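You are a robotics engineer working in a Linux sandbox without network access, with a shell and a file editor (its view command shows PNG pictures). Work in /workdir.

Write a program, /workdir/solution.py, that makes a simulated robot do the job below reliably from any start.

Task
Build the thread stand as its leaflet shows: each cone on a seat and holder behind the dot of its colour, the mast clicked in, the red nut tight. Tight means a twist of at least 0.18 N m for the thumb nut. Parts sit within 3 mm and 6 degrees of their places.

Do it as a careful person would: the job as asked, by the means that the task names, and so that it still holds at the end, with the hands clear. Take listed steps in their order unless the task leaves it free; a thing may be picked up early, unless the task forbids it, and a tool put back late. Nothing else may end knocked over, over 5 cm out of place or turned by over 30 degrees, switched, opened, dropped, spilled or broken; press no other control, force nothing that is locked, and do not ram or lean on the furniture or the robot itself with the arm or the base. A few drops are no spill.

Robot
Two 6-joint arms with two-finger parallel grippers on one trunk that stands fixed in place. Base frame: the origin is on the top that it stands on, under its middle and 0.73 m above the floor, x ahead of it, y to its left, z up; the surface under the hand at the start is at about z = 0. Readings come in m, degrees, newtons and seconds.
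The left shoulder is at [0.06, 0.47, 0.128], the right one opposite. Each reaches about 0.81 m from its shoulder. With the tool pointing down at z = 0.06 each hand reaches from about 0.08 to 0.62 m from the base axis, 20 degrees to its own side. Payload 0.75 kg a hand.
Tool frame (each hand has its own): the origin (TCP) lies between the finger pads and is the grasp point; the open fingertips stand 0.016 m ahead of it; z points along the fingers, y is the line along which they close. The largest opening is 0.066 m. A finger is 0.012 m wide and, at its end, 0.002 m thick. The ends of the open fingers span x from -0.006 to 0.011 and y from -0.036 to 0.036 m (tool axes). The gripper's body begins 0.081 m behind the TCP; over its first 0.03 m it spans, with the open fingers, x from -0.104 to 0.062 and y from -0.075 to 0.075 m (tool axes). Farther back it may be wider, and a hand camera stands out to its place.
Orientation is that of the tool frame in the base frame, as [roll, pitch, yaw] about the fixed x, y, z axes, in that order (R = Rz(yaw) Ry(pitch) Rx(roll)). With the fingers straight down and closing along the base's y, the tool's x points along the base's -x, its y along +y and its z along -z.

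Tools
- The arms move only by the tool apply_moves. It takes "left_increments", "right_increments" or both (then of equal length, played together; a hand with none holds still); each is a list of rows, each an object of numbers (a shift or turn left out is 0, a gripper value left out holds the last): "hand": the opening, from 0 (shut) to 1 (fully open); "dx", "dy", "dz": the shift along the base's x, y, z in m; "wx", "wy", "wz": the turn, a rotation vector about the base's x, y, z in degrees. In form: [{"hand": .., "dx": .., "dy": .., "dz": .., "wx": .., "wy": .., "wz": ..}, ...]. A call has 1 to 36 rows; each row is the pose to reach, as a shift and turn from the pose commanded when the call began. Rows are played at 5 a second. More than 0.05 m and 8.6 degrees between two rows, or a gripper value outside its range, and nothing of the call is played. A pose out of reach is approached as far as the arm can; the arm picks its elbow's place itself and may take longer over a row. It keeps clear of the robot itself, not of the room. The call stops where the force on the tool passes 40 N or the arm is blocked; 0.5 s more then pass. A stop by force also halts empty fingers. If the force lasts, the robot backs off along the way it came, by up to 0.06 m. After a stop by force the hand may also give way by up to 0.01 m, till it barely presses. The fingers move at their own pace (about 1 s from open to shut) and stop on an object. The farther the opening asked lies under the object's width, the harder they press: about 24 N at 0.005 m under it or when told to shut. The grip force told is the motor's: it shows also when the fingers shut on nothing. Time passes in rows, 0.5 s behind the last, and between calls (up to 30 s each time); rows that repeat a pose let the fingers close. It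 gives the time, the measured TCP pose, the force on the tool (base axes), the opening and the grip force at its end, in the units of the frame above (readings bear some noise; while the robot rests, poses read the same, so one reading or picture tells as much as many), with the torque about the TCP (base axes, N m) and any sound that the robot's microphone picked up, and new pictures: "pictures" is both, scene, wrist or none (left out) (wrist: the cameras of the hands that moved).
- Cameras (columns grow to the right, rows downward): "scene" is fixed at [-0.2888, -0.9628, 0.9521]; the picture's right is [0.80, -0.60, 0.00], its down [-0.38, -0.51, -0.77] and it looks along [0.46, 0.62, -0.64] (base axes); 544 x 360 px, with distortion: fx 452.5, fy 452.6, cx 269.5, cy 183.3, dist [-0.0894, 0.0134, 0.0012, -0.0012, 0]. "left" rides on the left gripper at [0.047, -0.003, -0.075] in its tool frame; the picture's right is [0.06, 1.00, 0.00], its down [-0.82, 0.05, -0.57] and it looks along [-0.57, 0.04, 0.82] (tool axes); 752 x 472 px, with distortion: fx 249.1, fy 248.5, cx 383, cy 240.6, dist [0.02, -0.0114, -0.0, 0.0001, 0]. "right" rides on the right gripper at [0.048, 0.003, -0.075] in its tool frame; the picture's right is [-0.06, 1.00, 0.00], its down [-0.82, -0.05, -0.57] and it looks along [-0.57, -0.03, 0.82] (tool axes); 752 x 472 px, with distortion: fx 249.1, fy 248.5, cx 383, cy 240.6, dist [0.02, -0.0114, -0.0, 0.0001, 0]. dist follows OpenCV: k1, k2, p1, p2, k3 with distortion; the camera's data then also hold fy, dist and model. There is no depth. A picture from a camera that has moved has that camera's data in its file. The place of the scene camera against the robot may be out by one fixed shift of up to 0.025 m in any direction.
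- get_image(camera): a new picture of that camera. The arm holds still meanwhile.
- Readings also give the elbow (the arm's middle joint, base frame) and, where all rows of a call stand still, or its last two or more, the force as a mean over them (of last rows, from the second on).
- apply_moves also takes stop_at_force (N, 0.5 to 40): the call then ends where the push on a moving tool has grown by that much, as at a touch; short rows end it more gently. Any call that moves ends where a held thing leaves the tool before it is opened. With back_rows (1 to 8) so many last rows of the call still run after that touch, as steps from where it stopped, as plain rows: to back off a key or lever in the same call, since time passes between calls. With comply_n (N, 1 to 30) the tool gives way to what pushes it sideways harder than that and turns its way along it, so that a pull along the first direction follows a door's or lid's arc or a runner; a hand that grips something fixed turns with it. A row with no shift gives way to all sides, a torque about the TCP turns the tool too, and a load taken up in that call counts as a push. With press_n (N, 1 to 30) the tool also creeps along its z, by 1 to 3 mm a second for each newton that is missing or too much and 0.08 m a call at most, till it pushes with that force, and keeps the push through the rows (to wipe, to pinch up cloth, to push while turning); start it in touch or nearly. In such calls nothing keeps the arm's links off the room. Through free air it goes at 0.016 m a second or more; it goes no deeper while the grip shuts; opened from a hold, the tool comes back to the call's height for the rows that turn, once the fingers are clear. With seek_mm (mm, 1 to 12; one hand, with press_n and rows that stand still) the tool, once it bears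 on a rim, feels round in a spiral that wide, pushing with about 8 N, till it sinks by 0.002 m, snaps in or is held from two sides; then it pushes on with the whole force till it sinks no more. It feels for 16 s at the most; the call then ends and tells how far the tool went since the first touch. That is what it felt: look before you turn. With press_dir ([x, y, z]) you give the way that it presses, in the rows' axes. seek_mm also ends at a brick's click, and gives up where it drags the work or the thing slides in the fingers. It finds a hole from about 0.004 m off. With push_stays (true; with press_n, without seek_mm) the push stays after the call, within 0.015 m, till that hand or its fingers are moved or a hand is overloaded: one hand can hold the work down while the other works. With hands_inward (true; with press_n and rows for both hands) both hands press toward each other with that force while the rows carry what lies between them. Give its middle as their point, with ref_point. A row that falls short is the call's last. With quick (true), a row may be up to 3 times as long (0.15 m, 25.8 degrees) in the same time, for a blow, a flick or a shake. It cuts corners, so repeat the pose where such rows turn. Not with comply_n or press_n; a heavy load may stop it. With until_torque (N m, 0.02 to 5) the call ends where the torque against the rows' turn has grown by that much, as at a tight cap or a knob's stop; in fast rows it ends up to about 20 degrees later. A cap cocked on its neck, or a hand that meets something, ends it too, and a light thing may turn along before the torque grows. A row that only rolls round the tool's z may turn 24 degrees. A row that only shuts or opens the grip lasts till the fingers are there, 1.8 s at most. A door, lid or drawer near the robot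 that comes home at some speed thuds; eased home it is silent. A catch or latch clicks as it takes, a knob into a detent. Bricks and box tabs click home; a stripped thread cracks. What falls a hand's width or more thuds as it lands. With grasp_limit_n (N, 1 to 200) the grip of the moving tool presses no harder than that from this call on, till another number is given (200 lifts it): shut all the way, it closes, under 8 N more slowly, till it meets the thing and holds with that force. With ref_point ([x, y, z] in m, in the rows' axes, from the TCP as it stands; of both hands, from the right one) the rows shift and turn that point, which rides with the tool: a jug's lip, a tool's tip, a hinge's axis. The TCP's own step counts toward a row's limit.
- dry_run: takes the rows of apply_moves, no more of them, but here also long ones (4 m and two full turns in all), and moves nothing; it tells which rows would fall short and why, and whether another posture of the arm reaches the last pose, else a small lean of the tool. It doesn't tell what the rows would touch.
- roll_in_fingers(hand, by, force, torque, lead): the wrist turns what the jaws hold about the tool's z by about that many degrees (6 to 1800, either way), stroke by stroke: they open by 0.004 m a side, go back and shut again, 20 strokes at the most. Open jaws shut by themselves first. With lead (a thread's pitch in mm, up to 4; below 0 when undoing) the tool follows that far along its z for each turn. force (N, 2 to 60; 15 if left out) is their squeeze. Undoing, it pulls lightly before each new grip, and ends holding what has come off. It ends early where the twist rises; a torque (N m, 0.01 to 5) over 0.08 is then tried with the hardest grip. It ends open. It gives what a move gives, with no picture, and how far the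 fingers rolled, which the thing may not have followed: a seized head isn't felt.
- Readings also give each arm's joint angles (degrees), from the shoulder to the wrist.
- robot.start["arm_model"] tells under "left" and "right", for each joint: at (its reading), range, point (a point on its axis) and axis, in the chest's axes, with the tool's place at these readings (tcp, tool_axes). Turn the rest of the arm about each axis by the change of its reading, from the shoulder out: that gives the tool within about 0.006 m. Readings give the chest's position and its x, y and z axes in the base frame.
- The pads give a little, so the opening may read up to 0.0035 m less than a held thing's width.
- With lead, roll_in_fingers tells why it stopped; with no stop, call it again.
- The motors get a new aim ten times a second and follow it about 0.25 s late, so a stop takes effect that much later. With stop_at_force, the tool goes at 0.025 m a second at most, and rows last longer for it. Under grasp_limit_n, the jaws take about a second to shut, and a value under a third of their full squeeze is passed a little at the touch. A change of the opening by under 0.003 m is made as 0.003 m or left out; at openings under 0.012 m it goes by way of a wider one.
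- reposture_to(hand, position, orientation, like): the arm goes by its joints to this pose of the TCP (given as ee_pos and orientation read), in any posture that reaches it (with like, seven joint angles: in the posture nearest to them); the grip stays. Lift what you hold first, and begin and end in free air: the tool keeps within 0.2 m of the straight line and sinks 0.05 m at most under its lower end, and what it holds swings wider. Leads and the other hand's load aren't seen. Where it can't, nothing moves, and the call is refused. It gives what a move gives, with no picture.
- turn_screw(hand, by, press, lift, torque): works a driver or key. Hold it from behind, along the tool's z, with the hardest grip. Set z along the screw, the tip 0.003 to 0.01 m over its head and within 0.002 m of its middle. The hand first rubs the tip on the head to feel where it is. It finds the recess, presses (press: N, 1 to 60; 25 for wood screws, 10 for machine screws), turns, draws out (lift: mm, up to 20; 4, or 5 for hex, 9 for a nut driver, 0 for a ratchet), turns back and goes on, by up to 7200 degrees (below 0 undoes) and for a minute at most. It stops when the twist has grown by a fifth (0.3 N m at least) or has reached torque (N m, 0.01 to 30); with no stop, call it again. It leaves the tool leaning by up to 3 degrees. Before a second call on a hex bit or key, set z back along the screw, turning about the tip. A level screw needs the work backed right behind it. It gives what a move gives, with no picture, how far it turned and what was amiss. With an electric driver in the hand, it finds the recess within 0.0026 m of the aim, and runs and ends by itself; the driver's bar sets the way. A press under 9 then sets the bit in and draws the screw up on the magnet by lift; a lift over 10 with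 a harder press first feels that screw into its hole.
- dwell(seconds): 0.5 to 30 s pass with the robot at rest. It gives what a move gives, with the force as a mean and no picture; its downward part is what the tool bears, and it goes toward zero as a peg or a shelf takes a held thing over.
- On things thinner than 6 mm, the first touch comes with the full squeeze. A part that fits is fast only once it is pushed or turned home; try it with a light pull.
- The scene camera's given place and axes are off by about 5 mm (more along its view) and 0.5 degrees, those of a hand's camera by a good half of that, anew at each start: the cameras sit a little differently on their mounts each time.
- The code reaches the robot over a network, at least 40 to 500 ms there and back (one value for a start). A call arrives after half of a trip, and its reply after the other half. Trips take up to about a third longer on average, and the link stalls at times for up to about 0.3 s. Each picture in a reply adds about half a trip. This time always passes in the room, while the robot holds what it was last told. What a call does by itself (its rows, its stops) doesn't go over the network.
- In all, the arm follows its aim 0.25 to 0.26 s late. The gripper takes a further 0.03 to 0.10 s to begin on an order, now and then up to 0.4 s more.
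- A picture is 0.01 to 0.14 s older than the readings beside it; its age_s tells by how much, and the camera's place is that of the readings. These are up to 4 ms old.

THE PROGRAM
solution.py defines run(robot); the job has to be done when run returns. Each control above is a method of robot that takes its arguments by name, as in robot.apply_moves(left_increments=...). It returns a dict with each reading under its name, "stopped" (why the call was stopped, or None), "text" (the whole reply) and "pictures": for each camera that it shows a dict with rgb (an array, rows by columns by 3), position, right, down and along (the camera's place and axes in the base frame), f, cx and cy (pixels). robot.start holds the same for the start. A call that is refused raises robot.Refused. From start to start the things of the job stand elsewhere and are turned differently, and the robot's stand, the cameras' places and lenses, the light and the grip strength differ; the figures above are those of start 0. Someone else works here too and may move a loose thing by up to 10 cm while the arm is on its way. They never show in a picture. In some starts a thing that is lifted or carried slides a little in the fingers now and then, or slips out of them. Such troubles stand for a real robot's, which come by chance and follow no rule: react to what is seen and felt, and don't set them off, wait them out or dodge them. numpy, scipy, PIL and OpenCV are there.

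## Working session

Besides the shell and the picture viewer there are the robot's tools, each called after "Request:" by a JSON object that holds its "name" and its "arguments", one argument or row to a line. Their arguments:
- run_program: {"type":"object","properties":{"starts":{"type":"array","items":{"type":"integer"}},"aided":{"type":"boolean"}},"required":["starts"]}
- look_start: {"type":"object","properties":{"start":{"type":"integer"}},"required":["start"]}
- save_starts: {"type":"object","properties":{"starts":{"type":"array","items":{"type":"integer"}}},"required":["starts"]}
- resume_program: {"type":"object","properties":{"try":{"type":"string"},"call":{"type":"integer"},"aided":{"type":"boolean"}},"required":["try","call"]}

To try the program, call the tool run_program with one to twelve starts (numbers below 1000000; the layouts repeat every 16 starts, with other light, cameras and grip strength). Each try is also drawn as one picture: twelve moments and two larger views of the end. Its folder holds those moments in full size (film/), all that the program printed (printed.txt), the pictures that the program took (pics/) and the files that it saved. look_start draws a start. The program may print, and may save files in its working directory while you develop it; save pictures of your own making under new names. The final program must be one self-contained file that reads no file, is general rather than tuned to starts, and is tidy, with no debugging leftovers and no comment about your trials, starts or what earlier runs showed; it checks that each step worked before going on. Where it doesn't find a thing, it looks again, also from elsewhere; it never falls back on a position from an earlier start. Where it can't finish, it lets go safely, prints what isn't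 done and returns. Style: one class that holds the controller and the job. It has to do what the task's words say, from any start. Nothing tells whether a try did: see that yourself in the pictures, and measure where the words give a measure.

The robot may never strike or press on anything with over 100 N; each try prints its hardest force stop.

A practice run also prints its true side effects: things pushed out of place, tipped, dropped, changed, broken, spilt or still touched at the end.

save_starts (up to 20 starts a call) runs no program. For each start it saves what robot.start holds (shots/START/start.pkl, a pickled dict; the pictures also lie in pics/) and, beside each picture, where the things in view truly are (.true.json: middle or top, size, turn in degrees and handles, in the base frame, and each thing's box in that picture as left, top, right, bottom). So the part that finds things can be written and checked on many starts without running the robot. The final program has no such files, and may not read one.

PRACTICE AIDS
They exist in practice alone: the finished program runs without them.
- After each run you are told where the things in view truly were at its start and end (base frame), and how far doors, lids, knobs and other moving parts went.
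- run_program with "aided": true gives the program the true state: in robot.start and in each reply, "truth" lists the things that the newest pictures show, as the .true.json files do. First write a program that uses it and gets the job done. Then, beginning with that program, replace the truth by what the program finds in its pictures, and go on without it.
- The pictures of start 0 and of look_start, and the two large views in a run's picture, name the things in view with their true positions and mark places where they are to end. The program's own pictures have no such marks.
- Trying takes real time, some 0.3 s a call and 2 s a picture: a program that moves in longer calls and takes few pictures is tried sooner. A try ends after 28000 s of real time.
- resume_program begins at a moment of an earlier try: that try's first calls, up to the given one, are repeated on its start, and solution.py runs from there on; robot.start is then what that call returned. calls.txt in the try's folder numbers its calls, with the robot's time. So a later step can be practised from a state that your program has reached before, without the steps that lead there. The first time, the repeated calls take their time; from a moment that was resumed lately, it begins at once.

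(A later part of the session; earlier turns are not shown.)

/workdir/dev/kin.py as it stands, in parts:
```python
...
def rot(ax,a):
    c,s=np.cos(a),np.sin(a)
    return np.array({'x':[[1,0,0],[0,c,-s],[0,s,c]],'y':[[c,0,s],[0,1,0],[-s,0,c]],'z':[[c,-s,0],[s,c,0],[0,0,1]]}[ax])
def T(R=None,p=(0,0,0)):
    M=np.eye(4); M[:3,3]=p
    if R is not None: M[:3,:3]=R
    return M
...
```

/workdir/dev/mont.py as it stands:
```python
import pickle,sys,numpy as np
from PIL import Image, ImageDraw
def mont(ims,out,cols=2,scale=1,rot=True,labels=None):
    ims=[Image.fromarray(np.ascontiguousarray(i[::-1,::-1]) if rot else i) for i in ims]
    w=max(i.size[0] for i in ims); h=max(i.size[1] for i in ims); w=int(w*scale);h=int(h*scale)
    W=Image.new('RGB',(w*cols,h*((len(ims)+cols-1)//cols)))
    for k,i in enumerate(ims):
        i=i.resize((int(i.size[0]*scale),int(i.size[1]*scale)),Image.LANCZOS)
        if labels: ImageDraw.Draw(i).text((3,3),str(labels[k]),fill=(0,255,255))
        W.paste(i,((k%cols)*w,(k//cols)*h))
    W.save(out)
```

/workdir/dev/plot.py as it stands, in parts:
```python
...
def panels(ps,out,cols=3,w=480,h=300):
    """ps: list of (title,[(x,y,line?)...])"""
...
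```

View /tmp/a.png

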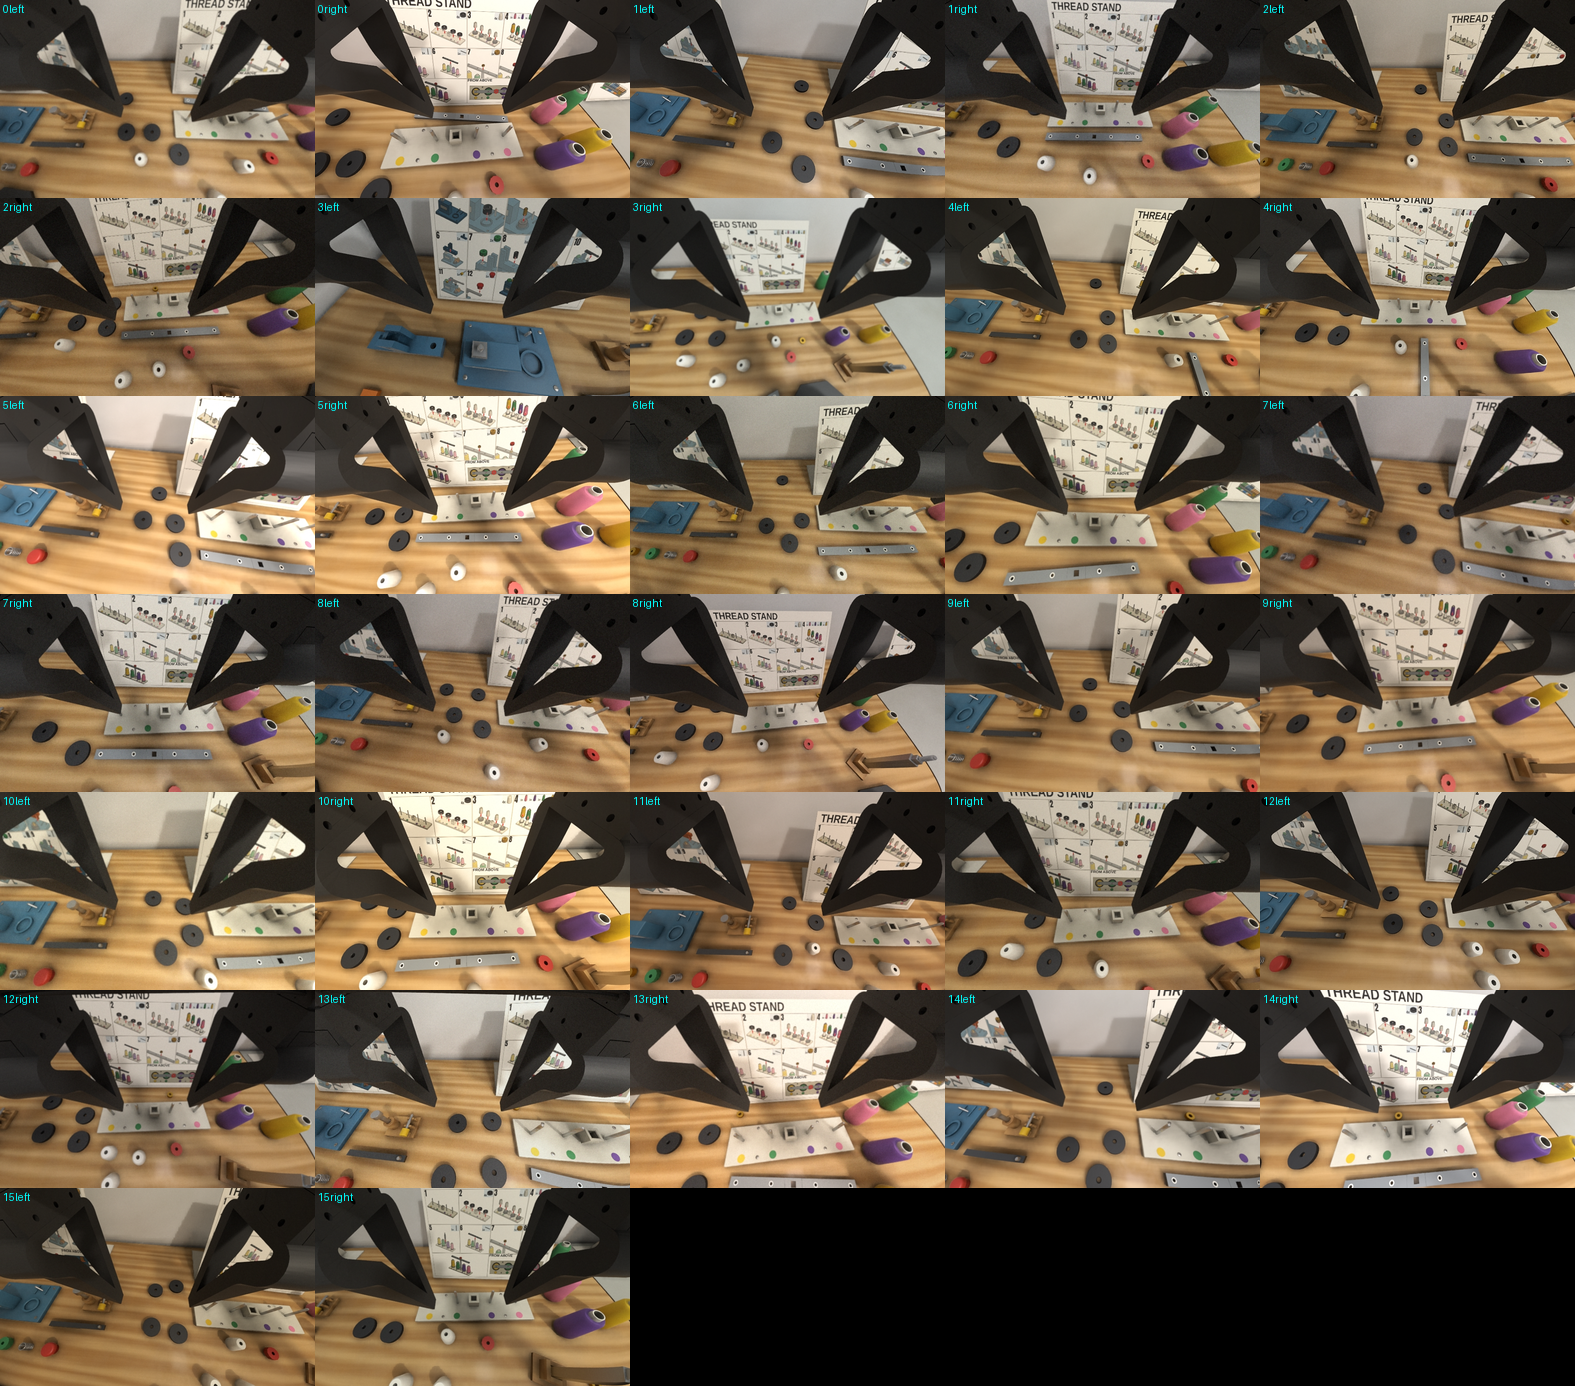

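```bash
cd /workdir/dev; cat > vis0.py <<'E'
"""prototype contour fitting used for measuring the geometry"""
import numpy as np, cv2
from kin import *
def inv(M): return T(M[:3,:3].T,-M[:3,:3].T@M[:3,3])
def ap(M,P): return P@M[:3,:3].T+M[:3,3]
def exp6(x): return T(Ro.from_rotvec(x[3:]).as_matrix(),x[:3])
def log6(M): return np.r_[M[:3,3],Ro.from_matrix(M[:3,:3]).as_rotvec()]
def campose(p):
    U,_,V=np.linalg.svd(np.array([p['right'],p['down'],p['along']],float).T); return T(U@V,p['position'])
def proj(p,c):
    z=np.maximum(c[:,2],1e-3); x=c[:,0]/z;y=c[:,1]/z
    k1,k2,p1,p2,k3=p['dist']; r2=np.minimum(x*x+y*y,3.6); d=1+k1*r2+k2*r2*r2+k3*r2**3
    return np.c_[p['f']*(x*d+2*p1*x*y+p2*(r2+2*x*x))+p['cx'],p['fy']*(y*d+p1*(r2+2*y*y)+2*p2*x*y)+p['cy']]
def rays(p,uv):
    K=np.array([[p['f'],0,p['cx']],[0,p['fy'],p['cy']],[0,0,1]])
    x=cv2.undistortPointsIter(np.array(uv,float).reshape(-1,1,2),K,np.array(p['dist'],float),None,None,(3,30,1e-7)).reshape(-1,2)
    return np.c_[x,np.ones(len(x))]
def ring(r,z,c=(0,0),n=24):
    a=(np.arange(n)+.5)*2*np.pi/n
    return np.c_[c[0]+r*np.cos(a),c[1]+r*np.sin(a),np.full(n,z)],np.c_[-np.sin(a),np.cos(a),np.zeros(n)]
def line(a,b,n=10):
    a,b=np.array(a,float),np.array(b,float); t=((np.arange(n)+.5)/n*0.9+0.05)[:,None]
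    return a+t*(b-a),np.tile((b-a)/np.linalg.norm(b-a),(n,1))
def cat(L): return np.vstack([l[0] for l in L]),np.vstack([l[1] for l in L])
def rect(hx,hy,z,n=(6,6)):
    return cat([line((hx,-hy,z),(hx,hy,z),n[1]),line((hx,hy,z),(-hx,hy,z),n[0]),line((-hx,hy,z),(-hx,-hy,z),n[1]),line((-hx,-hy,z),(hx,-hy,z),n[0])])
def posts(h,z0,z1,n=4): return cat([line((a*h,b*h,z0),(a*h,b*h,z1),n) for a in(-1,1) for b in(-1,1)])
def sil(r0,z0,r1,z1,eye,c=(0,0),n=8):
    e=eye[:2]-c; d=np.linalg.norm(e); re=r0+(r1-r0)*(eye[2]-z0)/(z1-z0)
    a=np.arctan2(e[1],e[0]); b=np.arccos(np.clip(re/d,-1,1)); o=[]
    for s in(1,-1):
        u=np.array([np.cos(a+s*b),np.sin(a+s*b)]); A,B=np.r_[c+r0*u,z0],np.r_[c+r1*u,z1]
        o.append(line(A,B,n) if s>0 else line(B,A,n))
    return cat(o)
def frus(r0,z0,r1,z1,c=(0,0),n=16):
    a=np.arange(n)*2*np.pi/n; k=np.cos(np.pi/n); s=(r1-r0)*k/(z1-z0)
    N=np.c_[np.cos(a),np.sin(a),np.full(n,-s)]; d=r0*k-s*z0+N[:,:2]@np.array(c,float)
    return np.vstack([np.c_[N,d],[0,0,1,z1],[0,0,-1,-z0]])
def box(hx,hy,z0,z1): return np.array([[1,0,0,hx],[-1,0,0,hx],[0,1,0,hy],[0,-1,0,hy],[0,0,1,z1],[0,0,-1,-z0]],float)
def blocked(S,eye,P,eps=2e-4):
    a=S[:,3]-eps-S[:,:3]@eye; b=(P-eye)@S[:,:3].T
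    with np.errstate(divide='ignore',invalid='ignore'): t=a/b
    return np.where(b<0,t,0).max(1)<np.minimum(np.where(b>0,t,1).min(1),1)
def prep(p):
    p=dict(p); p['img']=cv2.GaussianBlur(p['rgb'].astype(np.float32),(0,0),0.6); return p
def imnormal(p,M,P,D):
    u=proj(p,ap(M,P)); t=proj(p,ap(M,P+D*1e-4))-u; t/=np.linalg.norm(t,axis=1)[:,None]+1e-12
    return u,np.c_[-t[:,1],t[:,0]]
def search(p,u,m,L,sig,pol=None,thr=3):
    k=np.arange(-L-1,L+1.01,0.5); t=np.c_[m[:,1],-m[:,0]]
    pr=0
    for o in(-1,0,1):
        X=((u+o*t)[:,None,:]+k[None,:,None]*m[:,None,:]).astype(np.float32)
        pr=pr+cv2.remap(p['img'],X[...,0],X[...,1],cv2.INTER_CUBIC,borderMode=cv2.BORDER_REPLICATE)/3
    d=pr[:,2:]-pr[:,:-2]; g=np.linalg.norm(d,axis=2); k=k[1:-1]
    if pol is not None: g=np.where(np.abs(pol).sum(1)[:,None]>0,np.einsum('nkc,nc->nk',d,pol),g)
    pk=(g[:,1:-1]>=g[:,:-2])&(g[:,1:-1]>g[:,2:])&(g[:,1:-1]>thr)
    sc=np.where(pk,np.abs(g[:,1:-1])*np.exp(-0.5*(k[1:-1]/sig)**2),0); i=sc.argmax(1)+1; n=np.arange(len(u))
    a,b,c=g[n,i-1],g[n,i],g[n,i+1]; off=k[i]+0.25*(a-c)/np.minimum(a-2*b+c,-1e-6)
    return off,np.where(sc.max(1)>0,b,0)
def darkmask(p):
    g=cv2.GaussianBlur(p['rgb'],(0,0),1.5).astype(int); m=((g.max(2)<95)&(g.max(2)-g.min(2)<45)).astype(np.uint8)
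    n,l=cv2.connectedComponents(m); keep=np.isin(l,[l[440,40],l[440,710],l[400,20],l[400,730]])&(m>0)
    return cv2.dilate(keep.astype(np.uint8),np.ones((9,9),np.uint8))>0
E
cat > dots.py <<'E'
from vis0 import *
import pickle
np.set_printoptions(precision=1,suppress=True,linewidth=170)
log=pickle.load(open('runs/003_start10/log.pkl','rb'))
p=log[8][2]['pictures']['right']; C=campose(p)
def bp(x,y,z):
    r=rays(p,[[751-x,471-(y-944)]])[0]@C[:3,:3].T; return (C[:3,3]+r*(z-C[2,3])/r[2])*1000
for n,x,y,z in [('y',135,1324,.008),('g',269,1321,.008),('p',438,1316,.008),('k',571,1313,.008),('s1',201,1325,.008),('s2',506,1318,.008),('c1',66,1345,.008),('c2',644,1332,.008),('far',352,1200,.008),('pin1',165,1253,.008),('pin4',545,1244,.008),('pin3',429,1246,.008),('tip1',72,1215,.075),('tip4',622,1202,.075),('sockA',329,1212,.038),('sockB',376,1212,.038),('sockC',377,1259,.038),('sockD',326,1259,.038),('foot',330,1271,.008)]:
    print(n,bp(x,y,z))
E
python3 dots.py
```

```text
y [371.7  49.8   8. ]
g [368.5 -31.3   8. ]
p [ 364.9 -136.9    8. ]
k [ 361.7 -222.3    8. ]
s1 [368.9   9.6   8. ]
s2 [ 361.4 -179.5    8. ]
c1 [362.3  86.3   8. ]
c2 [ 348.4 -263.3    8. ]
far [450.4 -84.6   8. ]
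pin1 [415.1  48.2   8. ]
pin4 [ 406.4 -226.1    8. ]
pin3 [ 409.4 -140.     8. ]
tip1 [413.5  48.9  75. ]
tip4 [ 406.3 -225.5   75. ]
sockA [426.2 -70.   38. ]
sockB [ 424.6 -101.    38. ]
sockC [394.1 -99.2  38. ]
sockD [395.8 -69.1  38. ]
foot [395.9 -68.2   8. ]
```

```bash
cd /workdir/dev; cat > col2.py <<'E'
from vis0 import *
import pickle,json
from plot import *
np.set_printoptions(precision=2,suppress=True,linewidth=170)
pts={}
W=[]
for s in range(16):
  st=pickle.load(open(f'shots/{s}/start.pkl','rb'))
  for h in ('left','right'):
    im=cv2.GaussianBlur(st['pictures'][h]['rgb'].astype(np.float32),(0,0),1)+1
    R,G,B=im[...,0],im[...,1],im[...,2]
    m=(G/R>0.58)&(G/R<0.88)&(B/R>0.2)&(B/R<0.6)&(R>80)
    w=np.median(im[m],0); W.append(w)
    n=im/w*[200,148,85]
    pts.setdefault('wood',[]).append(n[m][::997])
    for t in json.load(open(f'shots/{s}/pics/000_{h}.true.json'))['things']:
        if 'box' not in t: continue
        b=t['box']
        if min(b[:2])<0 or b[2]>751 or b[3]>471 or b[3]>215 or t['name'] in('square mast',): continue
        cx,cy=(b[0]+b[2])/2,(b[1]+b[3])/2; dx,dy=(b[2]-b[0])*.25,(b[3]-b[1])*.25
        if 'bar' in t['name']: dx,dy=12,2
        a=n[int(cy-dy):int(cy+dy)+1,int(cx-dx):int(cx+dx)+1].reshape(-1,3)
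        pts.setdefault(t['name'],[]).append(a[np.random.randint(len(a),size=12)])
W=np.array(W); print(W.min(0),W.max(0),np.median(W,0),(W[:,1]/W[:,0]).min(),(W[:,1]/W[:,0]).max(),(W[:,2]/W[:,0]).min(),(W[:,2]/W[:,0]).max())
a=[];b=[]
for k in ['wood','cone seat','cone holder','overlock thread cone','brass collar','thumb nut']:
    v=np.vstack(pts[k]); a.append((np.log(v[:,0]/v[:,1]),np.log(v[:,2]/v[:,1]))); b.append((np.log(v[:,2]/v[:,0]),v[:,1]))
v=np.vstack(pts['thread guide bar']); print('bar',np.percentile(v,[10,50,90],axis=0))
panels([('u=log R/G, v=log B/G: wood red, seat green, holder blue, cone orange, collar purple, nut cyan',a),('log B/R vs G',b)],'/tmp/a.png',cols=2,w=800,h=700)
E
python3 col2.py
```

```text
[124.87  98.65  64.48] [222.85 170.11 109.18] [164.89 125.49  81.53] 0.71785563 0.80210644 0.4325443 0.5261507
bar [[ 54.39  43.73  30.09]
 [127.99 121.93 107.25]
 [170.29 164.43 147.26]]
```

View /tmp/a.png

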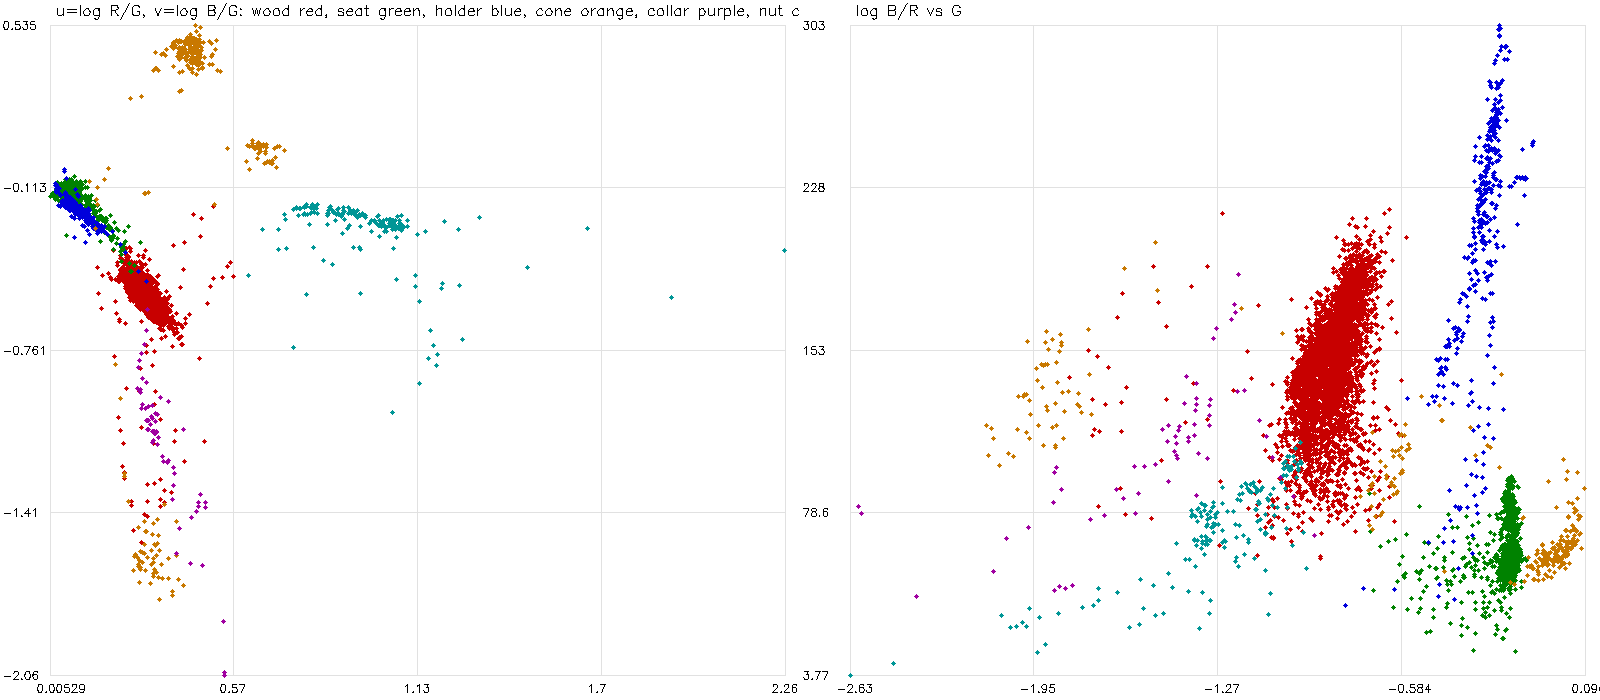

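```bash
cd /workdir/dev; cat > ba.py <<'E'
from vis0 import *
import pickle,json,sys,itertools
from scipy.optimize import least_squares
from mont import mont
np.set_printoptions(precision=2,suppress=True,linewidth=170)
G0=dict(pz=8,px=52,pxn=52,py=172,dx=43,d1=52,d2=135,dr=9,p1=52,p2=135,pr=3.7,ph=72,ptr=2,pth=75,so=15,sz=38,si=9,sx=44,sy=95,sr=4,sx2=44,sy2=95,
  seat=27.5,seath=11,seathole=5,h0=17.5,h1=13.5,hh=41,hhole=5,c0=27.5,c1=22,cz=94,c2=13,ch=108,chole=10,cz0=2,bl=148,bw=11,bh=12,e1=52,e2=135,er=5,ehole=2.5,bhole=5.5,nut=15.8,nuth=16,nuthole=4,col=10.5,colh=10,colhole=4.5)
def model(name,g,eye):
    g={k:v/1000 for k,v in g.items()}; C={};S=[]
    if name=='plate':
        z=g['pz']; ys=[g['d2'],g['d1'],-g['d1'],-g['d2']]; ps=[g['p2'],g['p1'],-g['p1'],-g['p2']]
        C['dots']=cat([ring(g['dr'],z,(-g['dx'],y)) for y in ys])
        x0,x1,y=-g['pxn'],g['px'],g['py']
        C['far']=line((x1,-y,z),(x1,y,z),30); C['near']=line((x0,y,z),(x0,-y,z),30)
        C['ends']=cat([line((x1,y,z),(x0,y,z),10),line((x0,-y,z),(x1,-y,z),10)])
        C['pins']=cat([sil(g['pr'],z+0.004,g['pr'],g['ph']-0.002,eye,np.array([0,y]),8) for y in ps])
        C['tips']=cat([ring(g['ptr'],g['pth'],(0,y),8) for y in ps])
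        C['sock']=cat([rect(g['so'],g['so'],g['sz'],(4,4)),posts(g['so'],z,g['sz'])])
        C['hole']=rect(g['si'],g['si'],g['sz'],(4,4))
        C['screw']=cat([ring(g['sr'],z,(a,b*y),10) for a,y in((-g['sx'],g['sy']),(g['sx2'],g['sy2'])) for b in(-1,1)])
        S=[box(g['px']-0.002,g['py'],0,z),box(g['so'],g['so'],z,g['sz'])]+[frus(g['pr'],z,g['pr'],g['ph'],(0,y)) for y in ps]
    elif name=='cone seat':
        r,h=g['seat'],g['seath']; C['top']=ring(r,h,n=32);C['bot']=ring(r,0,n=32);C['hole']=ring(g['seathole'],h,n=10);S=[frus(r,0,r,h)]
    elif name=='cone holder':
        C['top']=ring(g['h1'],g['hh']);C['bot']=ring(g['h0'],0);C['sil']=sil(g['h0'],0,g['h1'],g['hh'],eye);C['hole']=ring(g['hhole'],g['hh'],n=12);S=[frus(g['h0'],0,g['h1'],g['hh'])]
    elif name=='overlock thread cone':
        C['top']=ring(g['c2'],g['ch']);C['hole']=ring(g['chole'],g['ch']);C['bot']=ring(g['c0'],g['cz0']);C['sh']=ring(g['c1'],g['cz']);C['sil']=sil(g['c0'],g['cz0'],g['c1'],g['cz'],eye,n=12)
        S=[frus(g['c0'],g['cz0'],g['c1'],g['cz']),frus(g['c2'],0.09,g['c2'],g['ch'])]
    elif name=='thread guide bar':
        C['top']=rect(g['bl'],g['bw'],g['bh'],(24,3));C['bot']=rect(g['bl'],g['bw'],0,(24,3))
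        ys=[g['e2'],g['e1'],-g['e1'],-g['e2']]
        C['eye']=cat([ring(g['er'],g['bh'],(y,0),12) for y in ys]);C['eyeh']=cat([ring(g['ehole'],g['bh'],(y,0),8) for y in ys]);C['hole']=rect(g['bhole'],g['bhole'],g['bh'],(3,3));S=[box(g['bl'],g['bw'],0,g['bh'])]
    elif name in('thumb nut','brass collar'):
        k='nut' if 'nut' in name else 'col'; r,h=g[k],g[k+'h']; C['top']=ring(r,h);C['bot']=ring(r,0);C['hole']=ring(g[k+'hole'],h,n=10);S=[frus(r,0,r,h)]
    else: S=[box(0.012,0.012,0,0.21),box(0.03,0.03,0,0.035)]
    return C,S
def classes(p):
    im=cv2.GaussianBlur(p['rgb'].astype(np.float32),(0,0),1)+1; R,G,B=im[...,0],im[...,1],im[...,2]
    w=np.median(im[(G/R>0.62)&(G/R<0.86)&(B/R>0.3)&(B/R<0.6)&(R>80)],0); n=im/w*[200,148,85]
    u,v=np.log(n[...,0]/n[...,1]),np.log(n[...,2]/n[...,1])
    return [(v<-0.8)&(u<0.45),(u<-0.25),(v>0.15)&(u>0.15),(u>0.3)&(v>-0.12)&(v<0.12)&(n[...,1]>90)]
def initpose(p,PL):
    C=campose(p); X=ap(PL,np.array([[-0.043,y,0.008] for y in(0.135,0.052,-0.052,-0.135)])); U=proj(p,ap(inv(C),X)); obs=[]
    for k,m in enumerate(classes(p)):
        n,l,st,cen=cv2.connectedComponentsWithStats(m.astype(np.uint8)); z=ap(inv(C),X)[k,2]
        ar=cv2.contourArea(proj(p,ap(inv(C),ring(0.009,X[k,2],X[k,:2])[0])).astype(np.float32))
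        c=[(np.linalg.norm(cen[i]-U[k]),i) for i in range(1,n) if 0.5*ar<st[i,4]<1.6*ar]
        if c and min(c)[0]<55: obs.append((k,cen[min(c)[1]]))
    if len(obs)<2: return None
    k=[o[0] for o in obs]; uv=np.array([o[1] for o in obs])
    f=lambda x:np.r_[(proj(p,ap(inv(C@exp6(x)),X[k]))-uv).ravel(),x/[.008,.008,.008,.04,.04,.04]]
    s=least_squares(f,np.zeros(6),x_scale=0.01)
    return C@exp6(s.x) if s.cost<12 else None
def objs_of(truth,PL):
    return [('plate',PL)]+[(t['name'],T(rot('z',np.radians(t['yaw'])),t['centre'][:2]+[0])) for t in truth]
def samples(name,M,C,g):
    eye=ap(inv(M),C[:3,3]); cs,S=model(name,g,eye); P,D=cat(list(cs.values())); tag=np.concatenate([[k]*len(v[0]) for k,v in cs.items()])
    return P,D,tag
def measure(p,C,objs,g,L,sig):
    sol=[(inv(M),model(n,g,ap(inv(M),C[:3,3]))[1]) for n,M in objs]; out=[]
    for j,(n,M) in enumerate(objs):
        if n=='square mast': continue
        P,D,tag=samples(n,M,C,g); A=inv(C)@M; u,m=imnormal(p,A,P,D); c=ap(A,P)
        ok=(c[:,2]>0.03)&(u[:,0]>6)&(u[:,0]<745)&(u[:,1]>6)&(u[:,1]<465)&(np.hypot(c[:,0],c[:,1])<1.8*c[:,2])&(np.linalg.norm(c,axis=1)<0.42)
        ok[ok]&=~p['dark'][u[ok,1].astype(int),u[ok,0].astype(int)]
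        if ok.sum()<8: continue
        W=ap(M,P)
        for Mi,SS in sol:
            for S in SS: ok&=~blocked(S,ap(Mi,C[:3,3]),ap(Mi,W))
        idx=np.where(ok)[0]
        if len(idx)<8: continue
        off,s=search(p,u[idx],m[idx],L,sig); k=s>0
        out.append((j,idx[k],(u[idx]+off[:,None]*m[idx])[k],m[idx][k],np.minimum(s[k]/15,1),tag[idx[k]]))
    return out
def resid(p,C,objs,g,meas):
    return np.concatenate([((proj(p,ap(inv(C)@objs[j][1],samples(*objs[j],C,g)[0][idx]))-e)*m).sum(1) for j,idx,e,m,w,_ in meas])
def refine(p,C,objs,g,sched=((8,5),(6,3),(4,2),(3,1.5))):
    for L,sig in sched:
        me=measure(p,C,objs,g,L,sig)
        W=np.vstack([ap(objs[j][1],samples(*objs[j],C,g)[0][idx]) for j,idx,*_ in me]); e,m,w=[np.concatenate([a[k] for a in me]) for k in(2,3,4)]
        s=least_squares(lambda x:((proj(p,ap(inv(C@exp6(x)),W))-e)*m).sum(1)*w,np.zeros(6),loss='cauchy',f_scale=sig/3,x_scale=0.01,max_nfev=15); C=C@exp6(s.x)
    return C
def draw(p,C,objs,g,k=2):
    im=cv2.resize(p['rgb'],None,fx=k,fy=k,interpolation=cv2.INTER_CUBIC)
    for j,idx,e,m,w,_ in measure(p,C,objs,g,3,1.5):
        u=proj(p,ap(inv(C)@objs[j][1],samples(*objs[j],C,g)[0][idx]))
        for a,b in zip(u,e): cv2.circle(im,tuple(((a+.5)*k-.5).round().astype(int)),1,(0,0,255) if np.linalg.norm(a-b)<0.7 else (255,0,255),-1)
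    return im
if __name__=='__main__':
    sets=[]
    for run,PL,ids in(('004_start1',T(None,[0.41,-0.06,0]),list(range(3,34))+list(range(229,260))),('003_start10',T(rot('z',-0.03),[0.41,-0.085,0]),[2,6,7,8,9,10,11,12,13,14])):
        log=pickle.load(open(f'runs/{run}/log.pkl','rb')); V=[]
        for i in ids:
            h=log[i][0]; p=prep(log[i][2]['pictures'][h]); p['dark']=darkmask(p); p['id']=(run,i,h); V.append(p)
        # plate from the loose parts: grid search of the offset on the first view
        sets.append(dict(V=V,PL=PL,truth=log[0][2]['truth']))
        for p in V[:40:5]:
            C=initpose(p,PL); print(p['id'],None if C is None else (log6(C@inv(campose(p)))[3:]*57.3,(C-campose(p))[:3,3]*1000))
    pickle.dump(sets,open('/tmp/sets.pkl','wb'))
    ims=[]
    for S in sets:
        for p in S['V'][1:3]:
            C=initpose(p,S['PL']); ob=objs_of(S['truth'],S['PL']); C=refine(p,C,ob[:1],G0); ims.append(draw(p,C,ob,G0,1))
    mont(ims,'/tmp/a.png')
E
python3 ba.py
```

```text
('004_start1', 3, 'right') (array([ 0.39, -0.27,  3.62]), array([ 0.91, 17.49, -2.4 ]))
('004_start1', 8, 'right') (array([ 0.89, -0.38,  4.05]), array([ 1.44, 12.08, -0.91]))
('004_start1', 13, 'right') (array([ 0.22, -0.53,  4.08]), array([ 1.87, 18.09, -1.21]))
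('004_start1', 18, 'right') (array([ 0.63, -0.8 ,  4.65]), array([ 3.45, 11.93, -1.64]))
('004_start1', 23, 'right') (array([ 0.62, -0.2 ,  4.31]), array([-1.57, 16.41,  3.64]))
('004_start1', 28, 'right') (array([-0.66, -0.82,  4.05]), array([ 1.68, 21.54,  2.05]))
('004_start1', 33, 'right') (array([ 0.36, -0.33,  3.69]), array([ 2.23, 15.84, -4.02]))
('004_start1', 233, 'left') (array([-0.28,  1.04,  3.47]), array([-4.4 , 15.69,  2.08]))
('003_start10', 2, 'right') (array([0.25, 0.2 , 0.74]), array([-0.16, -1.85, -1.55]))
('003_start10', 10, 'right') (array([0.33, 0.43, 0.49]), array([-0.89, -1.7 , -1.63]))
```

View /tmp/a.png

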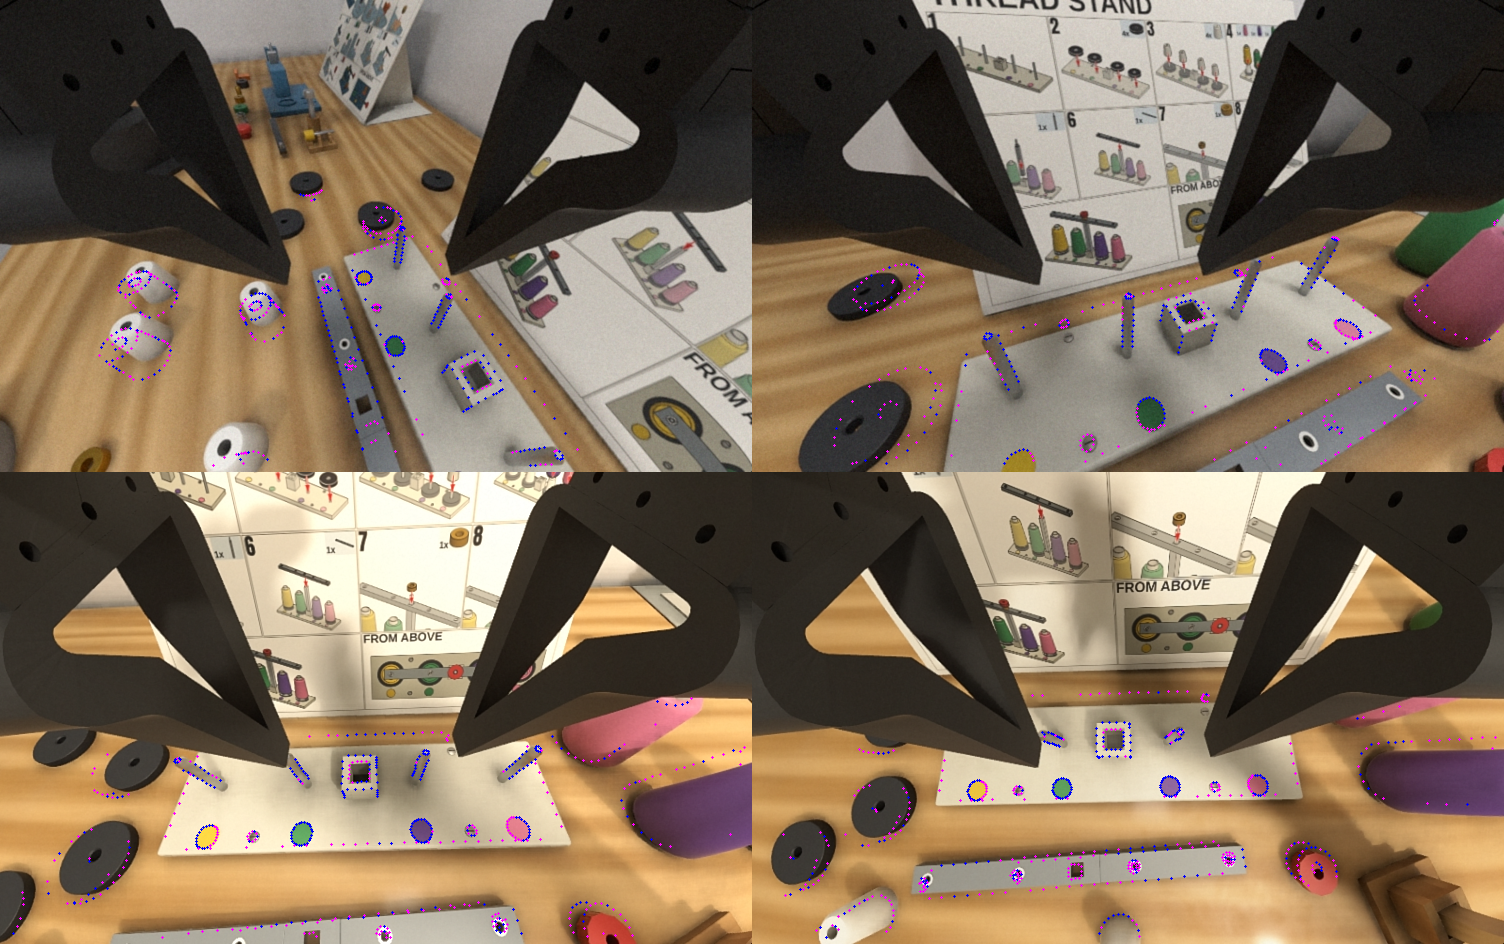

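```bash
cd /workdir/dev; cat > ba2.py <<'E'
from ba import *
import ba
sets=pickle.load(open('/tmp/sets.pkl','rb'))
g=dict(G0,px=40,pxn=59,sx2=30,py=174)
def solve(sets,g,free,L,sig,use_all,freeobj):
    # Gauss-Newton, dense, poses + geometry + object places
    views=[(S,p) for S in sets for p in S['V'] if p.get('C') is not None]
    for S,p in views: p['me']=measure(p,p['C'],S['objs'] if use_all else S['objs'][:1],g,L,sig)
    no=sum(len(S['objs']) for S in sets); n=len(free)+3*no+6*len(views)
    for it in range(3):
        H=np.zeros((n,n));b=np.zeros(n); allr=[]
        for vi,(S,p) in enumerate(views):
            o0=len(free)+3*sum(len(s['objs']) for s in sets[:[id(s) for s in sets].index(id(S))])
            for j,idx,e,m,w,tag in p['me']:
                name,M=S['objs'][j]; C=p['C']; P=samples(name,M,C,g)[0][idx]
                f=lambda C,M,P:((proj(p,ap(inv(C)@M,P))-e)*m).sum(1)
                r=f(C,M,P); J=[];col=[]
                for k in range(6): J.append((f(C@exp6(np.eye(6)[k]*1e-5),M,P)-r)/1e-5); col.append(len(free)+3*no+6*vi+k)
                for k,a in enumerate((0,1,5)): J.append((f(C,M@exp6(np.eye(6)[a]*1e-5),P)-r)/1e-5); col.append(o0+3*j+k)
                for k,key in enumerate(free):
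                    if key in KEYS[name]: J.append((f(C,M,samples(name,M,C,dict(g,**{key:g[key]+0.01}))[0][idx])-r)/0.01); col.append(k)
                J=np.array(J).T; W=w/(1+(r/(sig/3))**2); H[np.ix_(col,col)]+=J.T@(J*W[:,None]); b[col]-=J.T@(W*r); allr.append(r)
        d=np.zeros(n); d[:len(free)]=0.3; k=len(free)
        for S in sets:
            for j,(nm,M) in enumerate(S['objs']):
                if nm=='plate': d[k:k+3]=1 if use_all else 1e12
                else:
                    d[k:k+2]=freeobj; d[k+2]=1e4 if 'bar' in nm else 1e12; b[k:k+2]-=freeobj*(M[:2,:2].T@(M[:2,3]-S['truth'][j-1]['centre'][:2]))
                k+=3
        d[k:]=10; x=np.linalg.solve(H+np.diag(d),b)
        for k,key in enumerate(free): g[key]+=x[k]
        k=len(free)
        for S in sets:
            for j,(nm,M) in enumerate(S['objs']): S['objs'][j]=(nm,M@exp6(np.r_[x[k:k+2],0,0,0,x[k+2]])); k+=3
        for S,p in views: p['C']=p['C']@exp6(x[k:k+6]); k+=6
    print(L,sig,len(views),'median res',np.median(np.abs(np.concatenate(allr))),flush=True)
KEYS={}
for nm in ['plate','cone seat','cone holder','overlock thread cone','thread guide bar','thumb nut','brass collar']:
    a=samples(nm,np.eye(4),T(None,[.3,.1,.3]),g)[0]; KEYS[nm]=[k for k in g if np.abs(samples(nm,np.eye(4),T(None,[.3,.1,.3]),dict(g,**{k:g[k]+.1}))[0]-a).max()>1e-9]
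if __name__=='__main__':
    sets[0]['PL']=T(rot('z',-0.03),[0.41,-0.077,0]); sets[0]['V']=sets[0]['V'][:31]+sets[0]['V'][31::3]
    for S in sets:
        S['objs']=objs_of(S['truth'],S['PL'])
        for p in S['V']:
            C=initpose(p,S['PL']); p['C']=None if C is None else refine(p,C,S['objs'][:1],g)
    fp=[k for k in KEYS['plate'] if k not in('d2','pz')]
    for L,sig in((5,3),(4,2),(3,1.5)): solve(sets,g,fp,L,sig,False,1e12)
    print({k:round(g[k],1) for k in fp})
    for S in sets:   # plate place from the loose parts
        best=[]
        V=[p for p in S['V'] if p['C'] is not None][:8]
        from scipy.optimize import minimize
        for p in V:
            cl=cv2.GaussianBlur(p['rgb'].astype(np.float32),(0,0),2); p['soft']=cl[...,2]/(cl[...,0]+5)
        def sc(x):
            D=T(None,[.41,-.08,0])@T(rot('z',x[2]/200),[x[0]/1000,x[1]/1000,0])@T(None,[-.41,.08,0]); t=0
            for p in V:
                for nm,M in S['objs'][1:]:
                    if 'seat' in nm or 'holder' in nm or 'bar' in nm:
                        P=np.vstack([ring(.024,.01)[0] if 'seat' in nm else ring(.013,.03)[0] if 'holder' in nm else rect(.145,.009,.012,(12,2))[0]])
                        A=inv(D@p['C'])@M; u=proj(p,ap(A,P)); u0=proj(p,ap(inv(p['C'])@M,P)); ok=(u0>25).all(1)&(u0<[725,445]).all(1)&(ap(A,P)[:,2]>0.05)
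                        if ok.any(): u=np.clip(u[ok],0,[751,471]).astype(int); t+=np.minimum(p['soft'][u[:,1],u[:,0]],0.8).sum()
            return -t,D
        x=min(itertools.product(range(-15,16,3),range(-15,16,3),range(-10,11,2)),key=lambda x:sc(x)[0]); D=sc(x)[1]; print(x)
        S['objs'][0]=('plate',D@S['objs'][0][1])
        for p in S['V']:
            if p['C'] is not None: p['C']=D@p['C']
    fa=[k for k in g if k not in('hh','ch','bh','nuth','colh','seath')]
    for L,sig in((8,5),(6,3),(4,2),(3,1.5),(3,1.2)): solve(sets,g,fa,L,sig,True,3e7)
    print({k:round(float(v),1) for k,v in g.items()})
    for S in sets: print(log6(S['objs'][0][1])*[1000,1000,1000,57,57,57.3])
    pickle.dump((sets,g),open('/tmp/sets2.pkl','wb'))
    mont([draw(p,p['C'],S['objs'],g,1) for S in sets for p in [q for q in S['V'] if q['C'] is not None][1:7:2]],'/tmp/a.png')
E
time python3 ba2.py
```

```text
5 3 52 median res 0.20374576600578298
4 2 52 median res 0.16936158259847028
3 1.5 52 median res 0.1612516281545342
{'px': np.float64(39.0), 'pxn': np.float64(56.4), 'py': np.float64(174.9), 'dx': np.float64(42.7), 'd1': np.float64(52.4), 'dr': np.float64(9.5), 'p1': np.float64(52.4), 'p2': np.float64(135.0), 'pr': np.float64(3.9), 'ph': np.float64(73.7), 'ptr': np.float64(2.0), 'pth': np.float64(76.5), 'so': np.float64(15.1), 'sz': np.float64(37.3), 'si': np.float64(8.2), 'sx': np.float64(44.3), 'sy': np.float64(93.7), 'sr': np.float64(4.5), 'sx2': np.float64(30.2), 'sy2': np.float64(93.7)}
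(0, 0, 4)
(3, 9, 8)
8 5 52 median res 0.4790766492873834
6 3 52 median res 0.3181778590363937
4 2 52 median res 0.24438052953255424
3 1.5 52 median res 0.2238800058107614
3 1.2 52 median res 0.20977189246917816
{'pz': 11.7, 'px': 38.7, 'pxn': 56.1, 'py': 174.0, 'dx': 42.5, 'd1': 52.1, 'd2': 134.3, 'dr': 9.4, 'p1': 52.1, 'p2': 134.2, 'pr': 3.9, 'ph': 71.5, 'ptr': 2.0, 'pth': 79.9, 'so': 15.1, 'sz': 40.9, 'si': 8.2, 'sx': 44.1, 'sy': 93.1, 'sr': 4.5, 'sx2': 30.0, 'sy2': 93.2, 'seat': 27.7, 'seath': 11.0, 'seathole': 4.3, 'h0': 17.7, 'h1': 12.3, 'hh': 41.0, 'hhole': 4.3, 'c0': 27.8, 'c1': 20.9, 'cz': 101.1, 'c2': 8.6, 'ch': 108.0, 'chole': 8.6, 'cz0': 7.7, 'bl': 147.9, 'bw': 10.9, 'bh': 12.0, 'e1': 52.1, 'e2': 134.4, 'er': 2.7, 'ehole': 2.7, 'bhole': 5.6, 'nut': 15.6, 'nuth': 16.0, 'nuthole': 4.0, 'col': 10.6, 'colh': 10.0, 'colhole': 4.3}
[410.21 -79.88   0.     0.     0.    -0.03]
[410.3  -79.82   0.     0.     0.     0.02]
real	1m21.264s
user	1m19.060s
sys	0m1.089s
```

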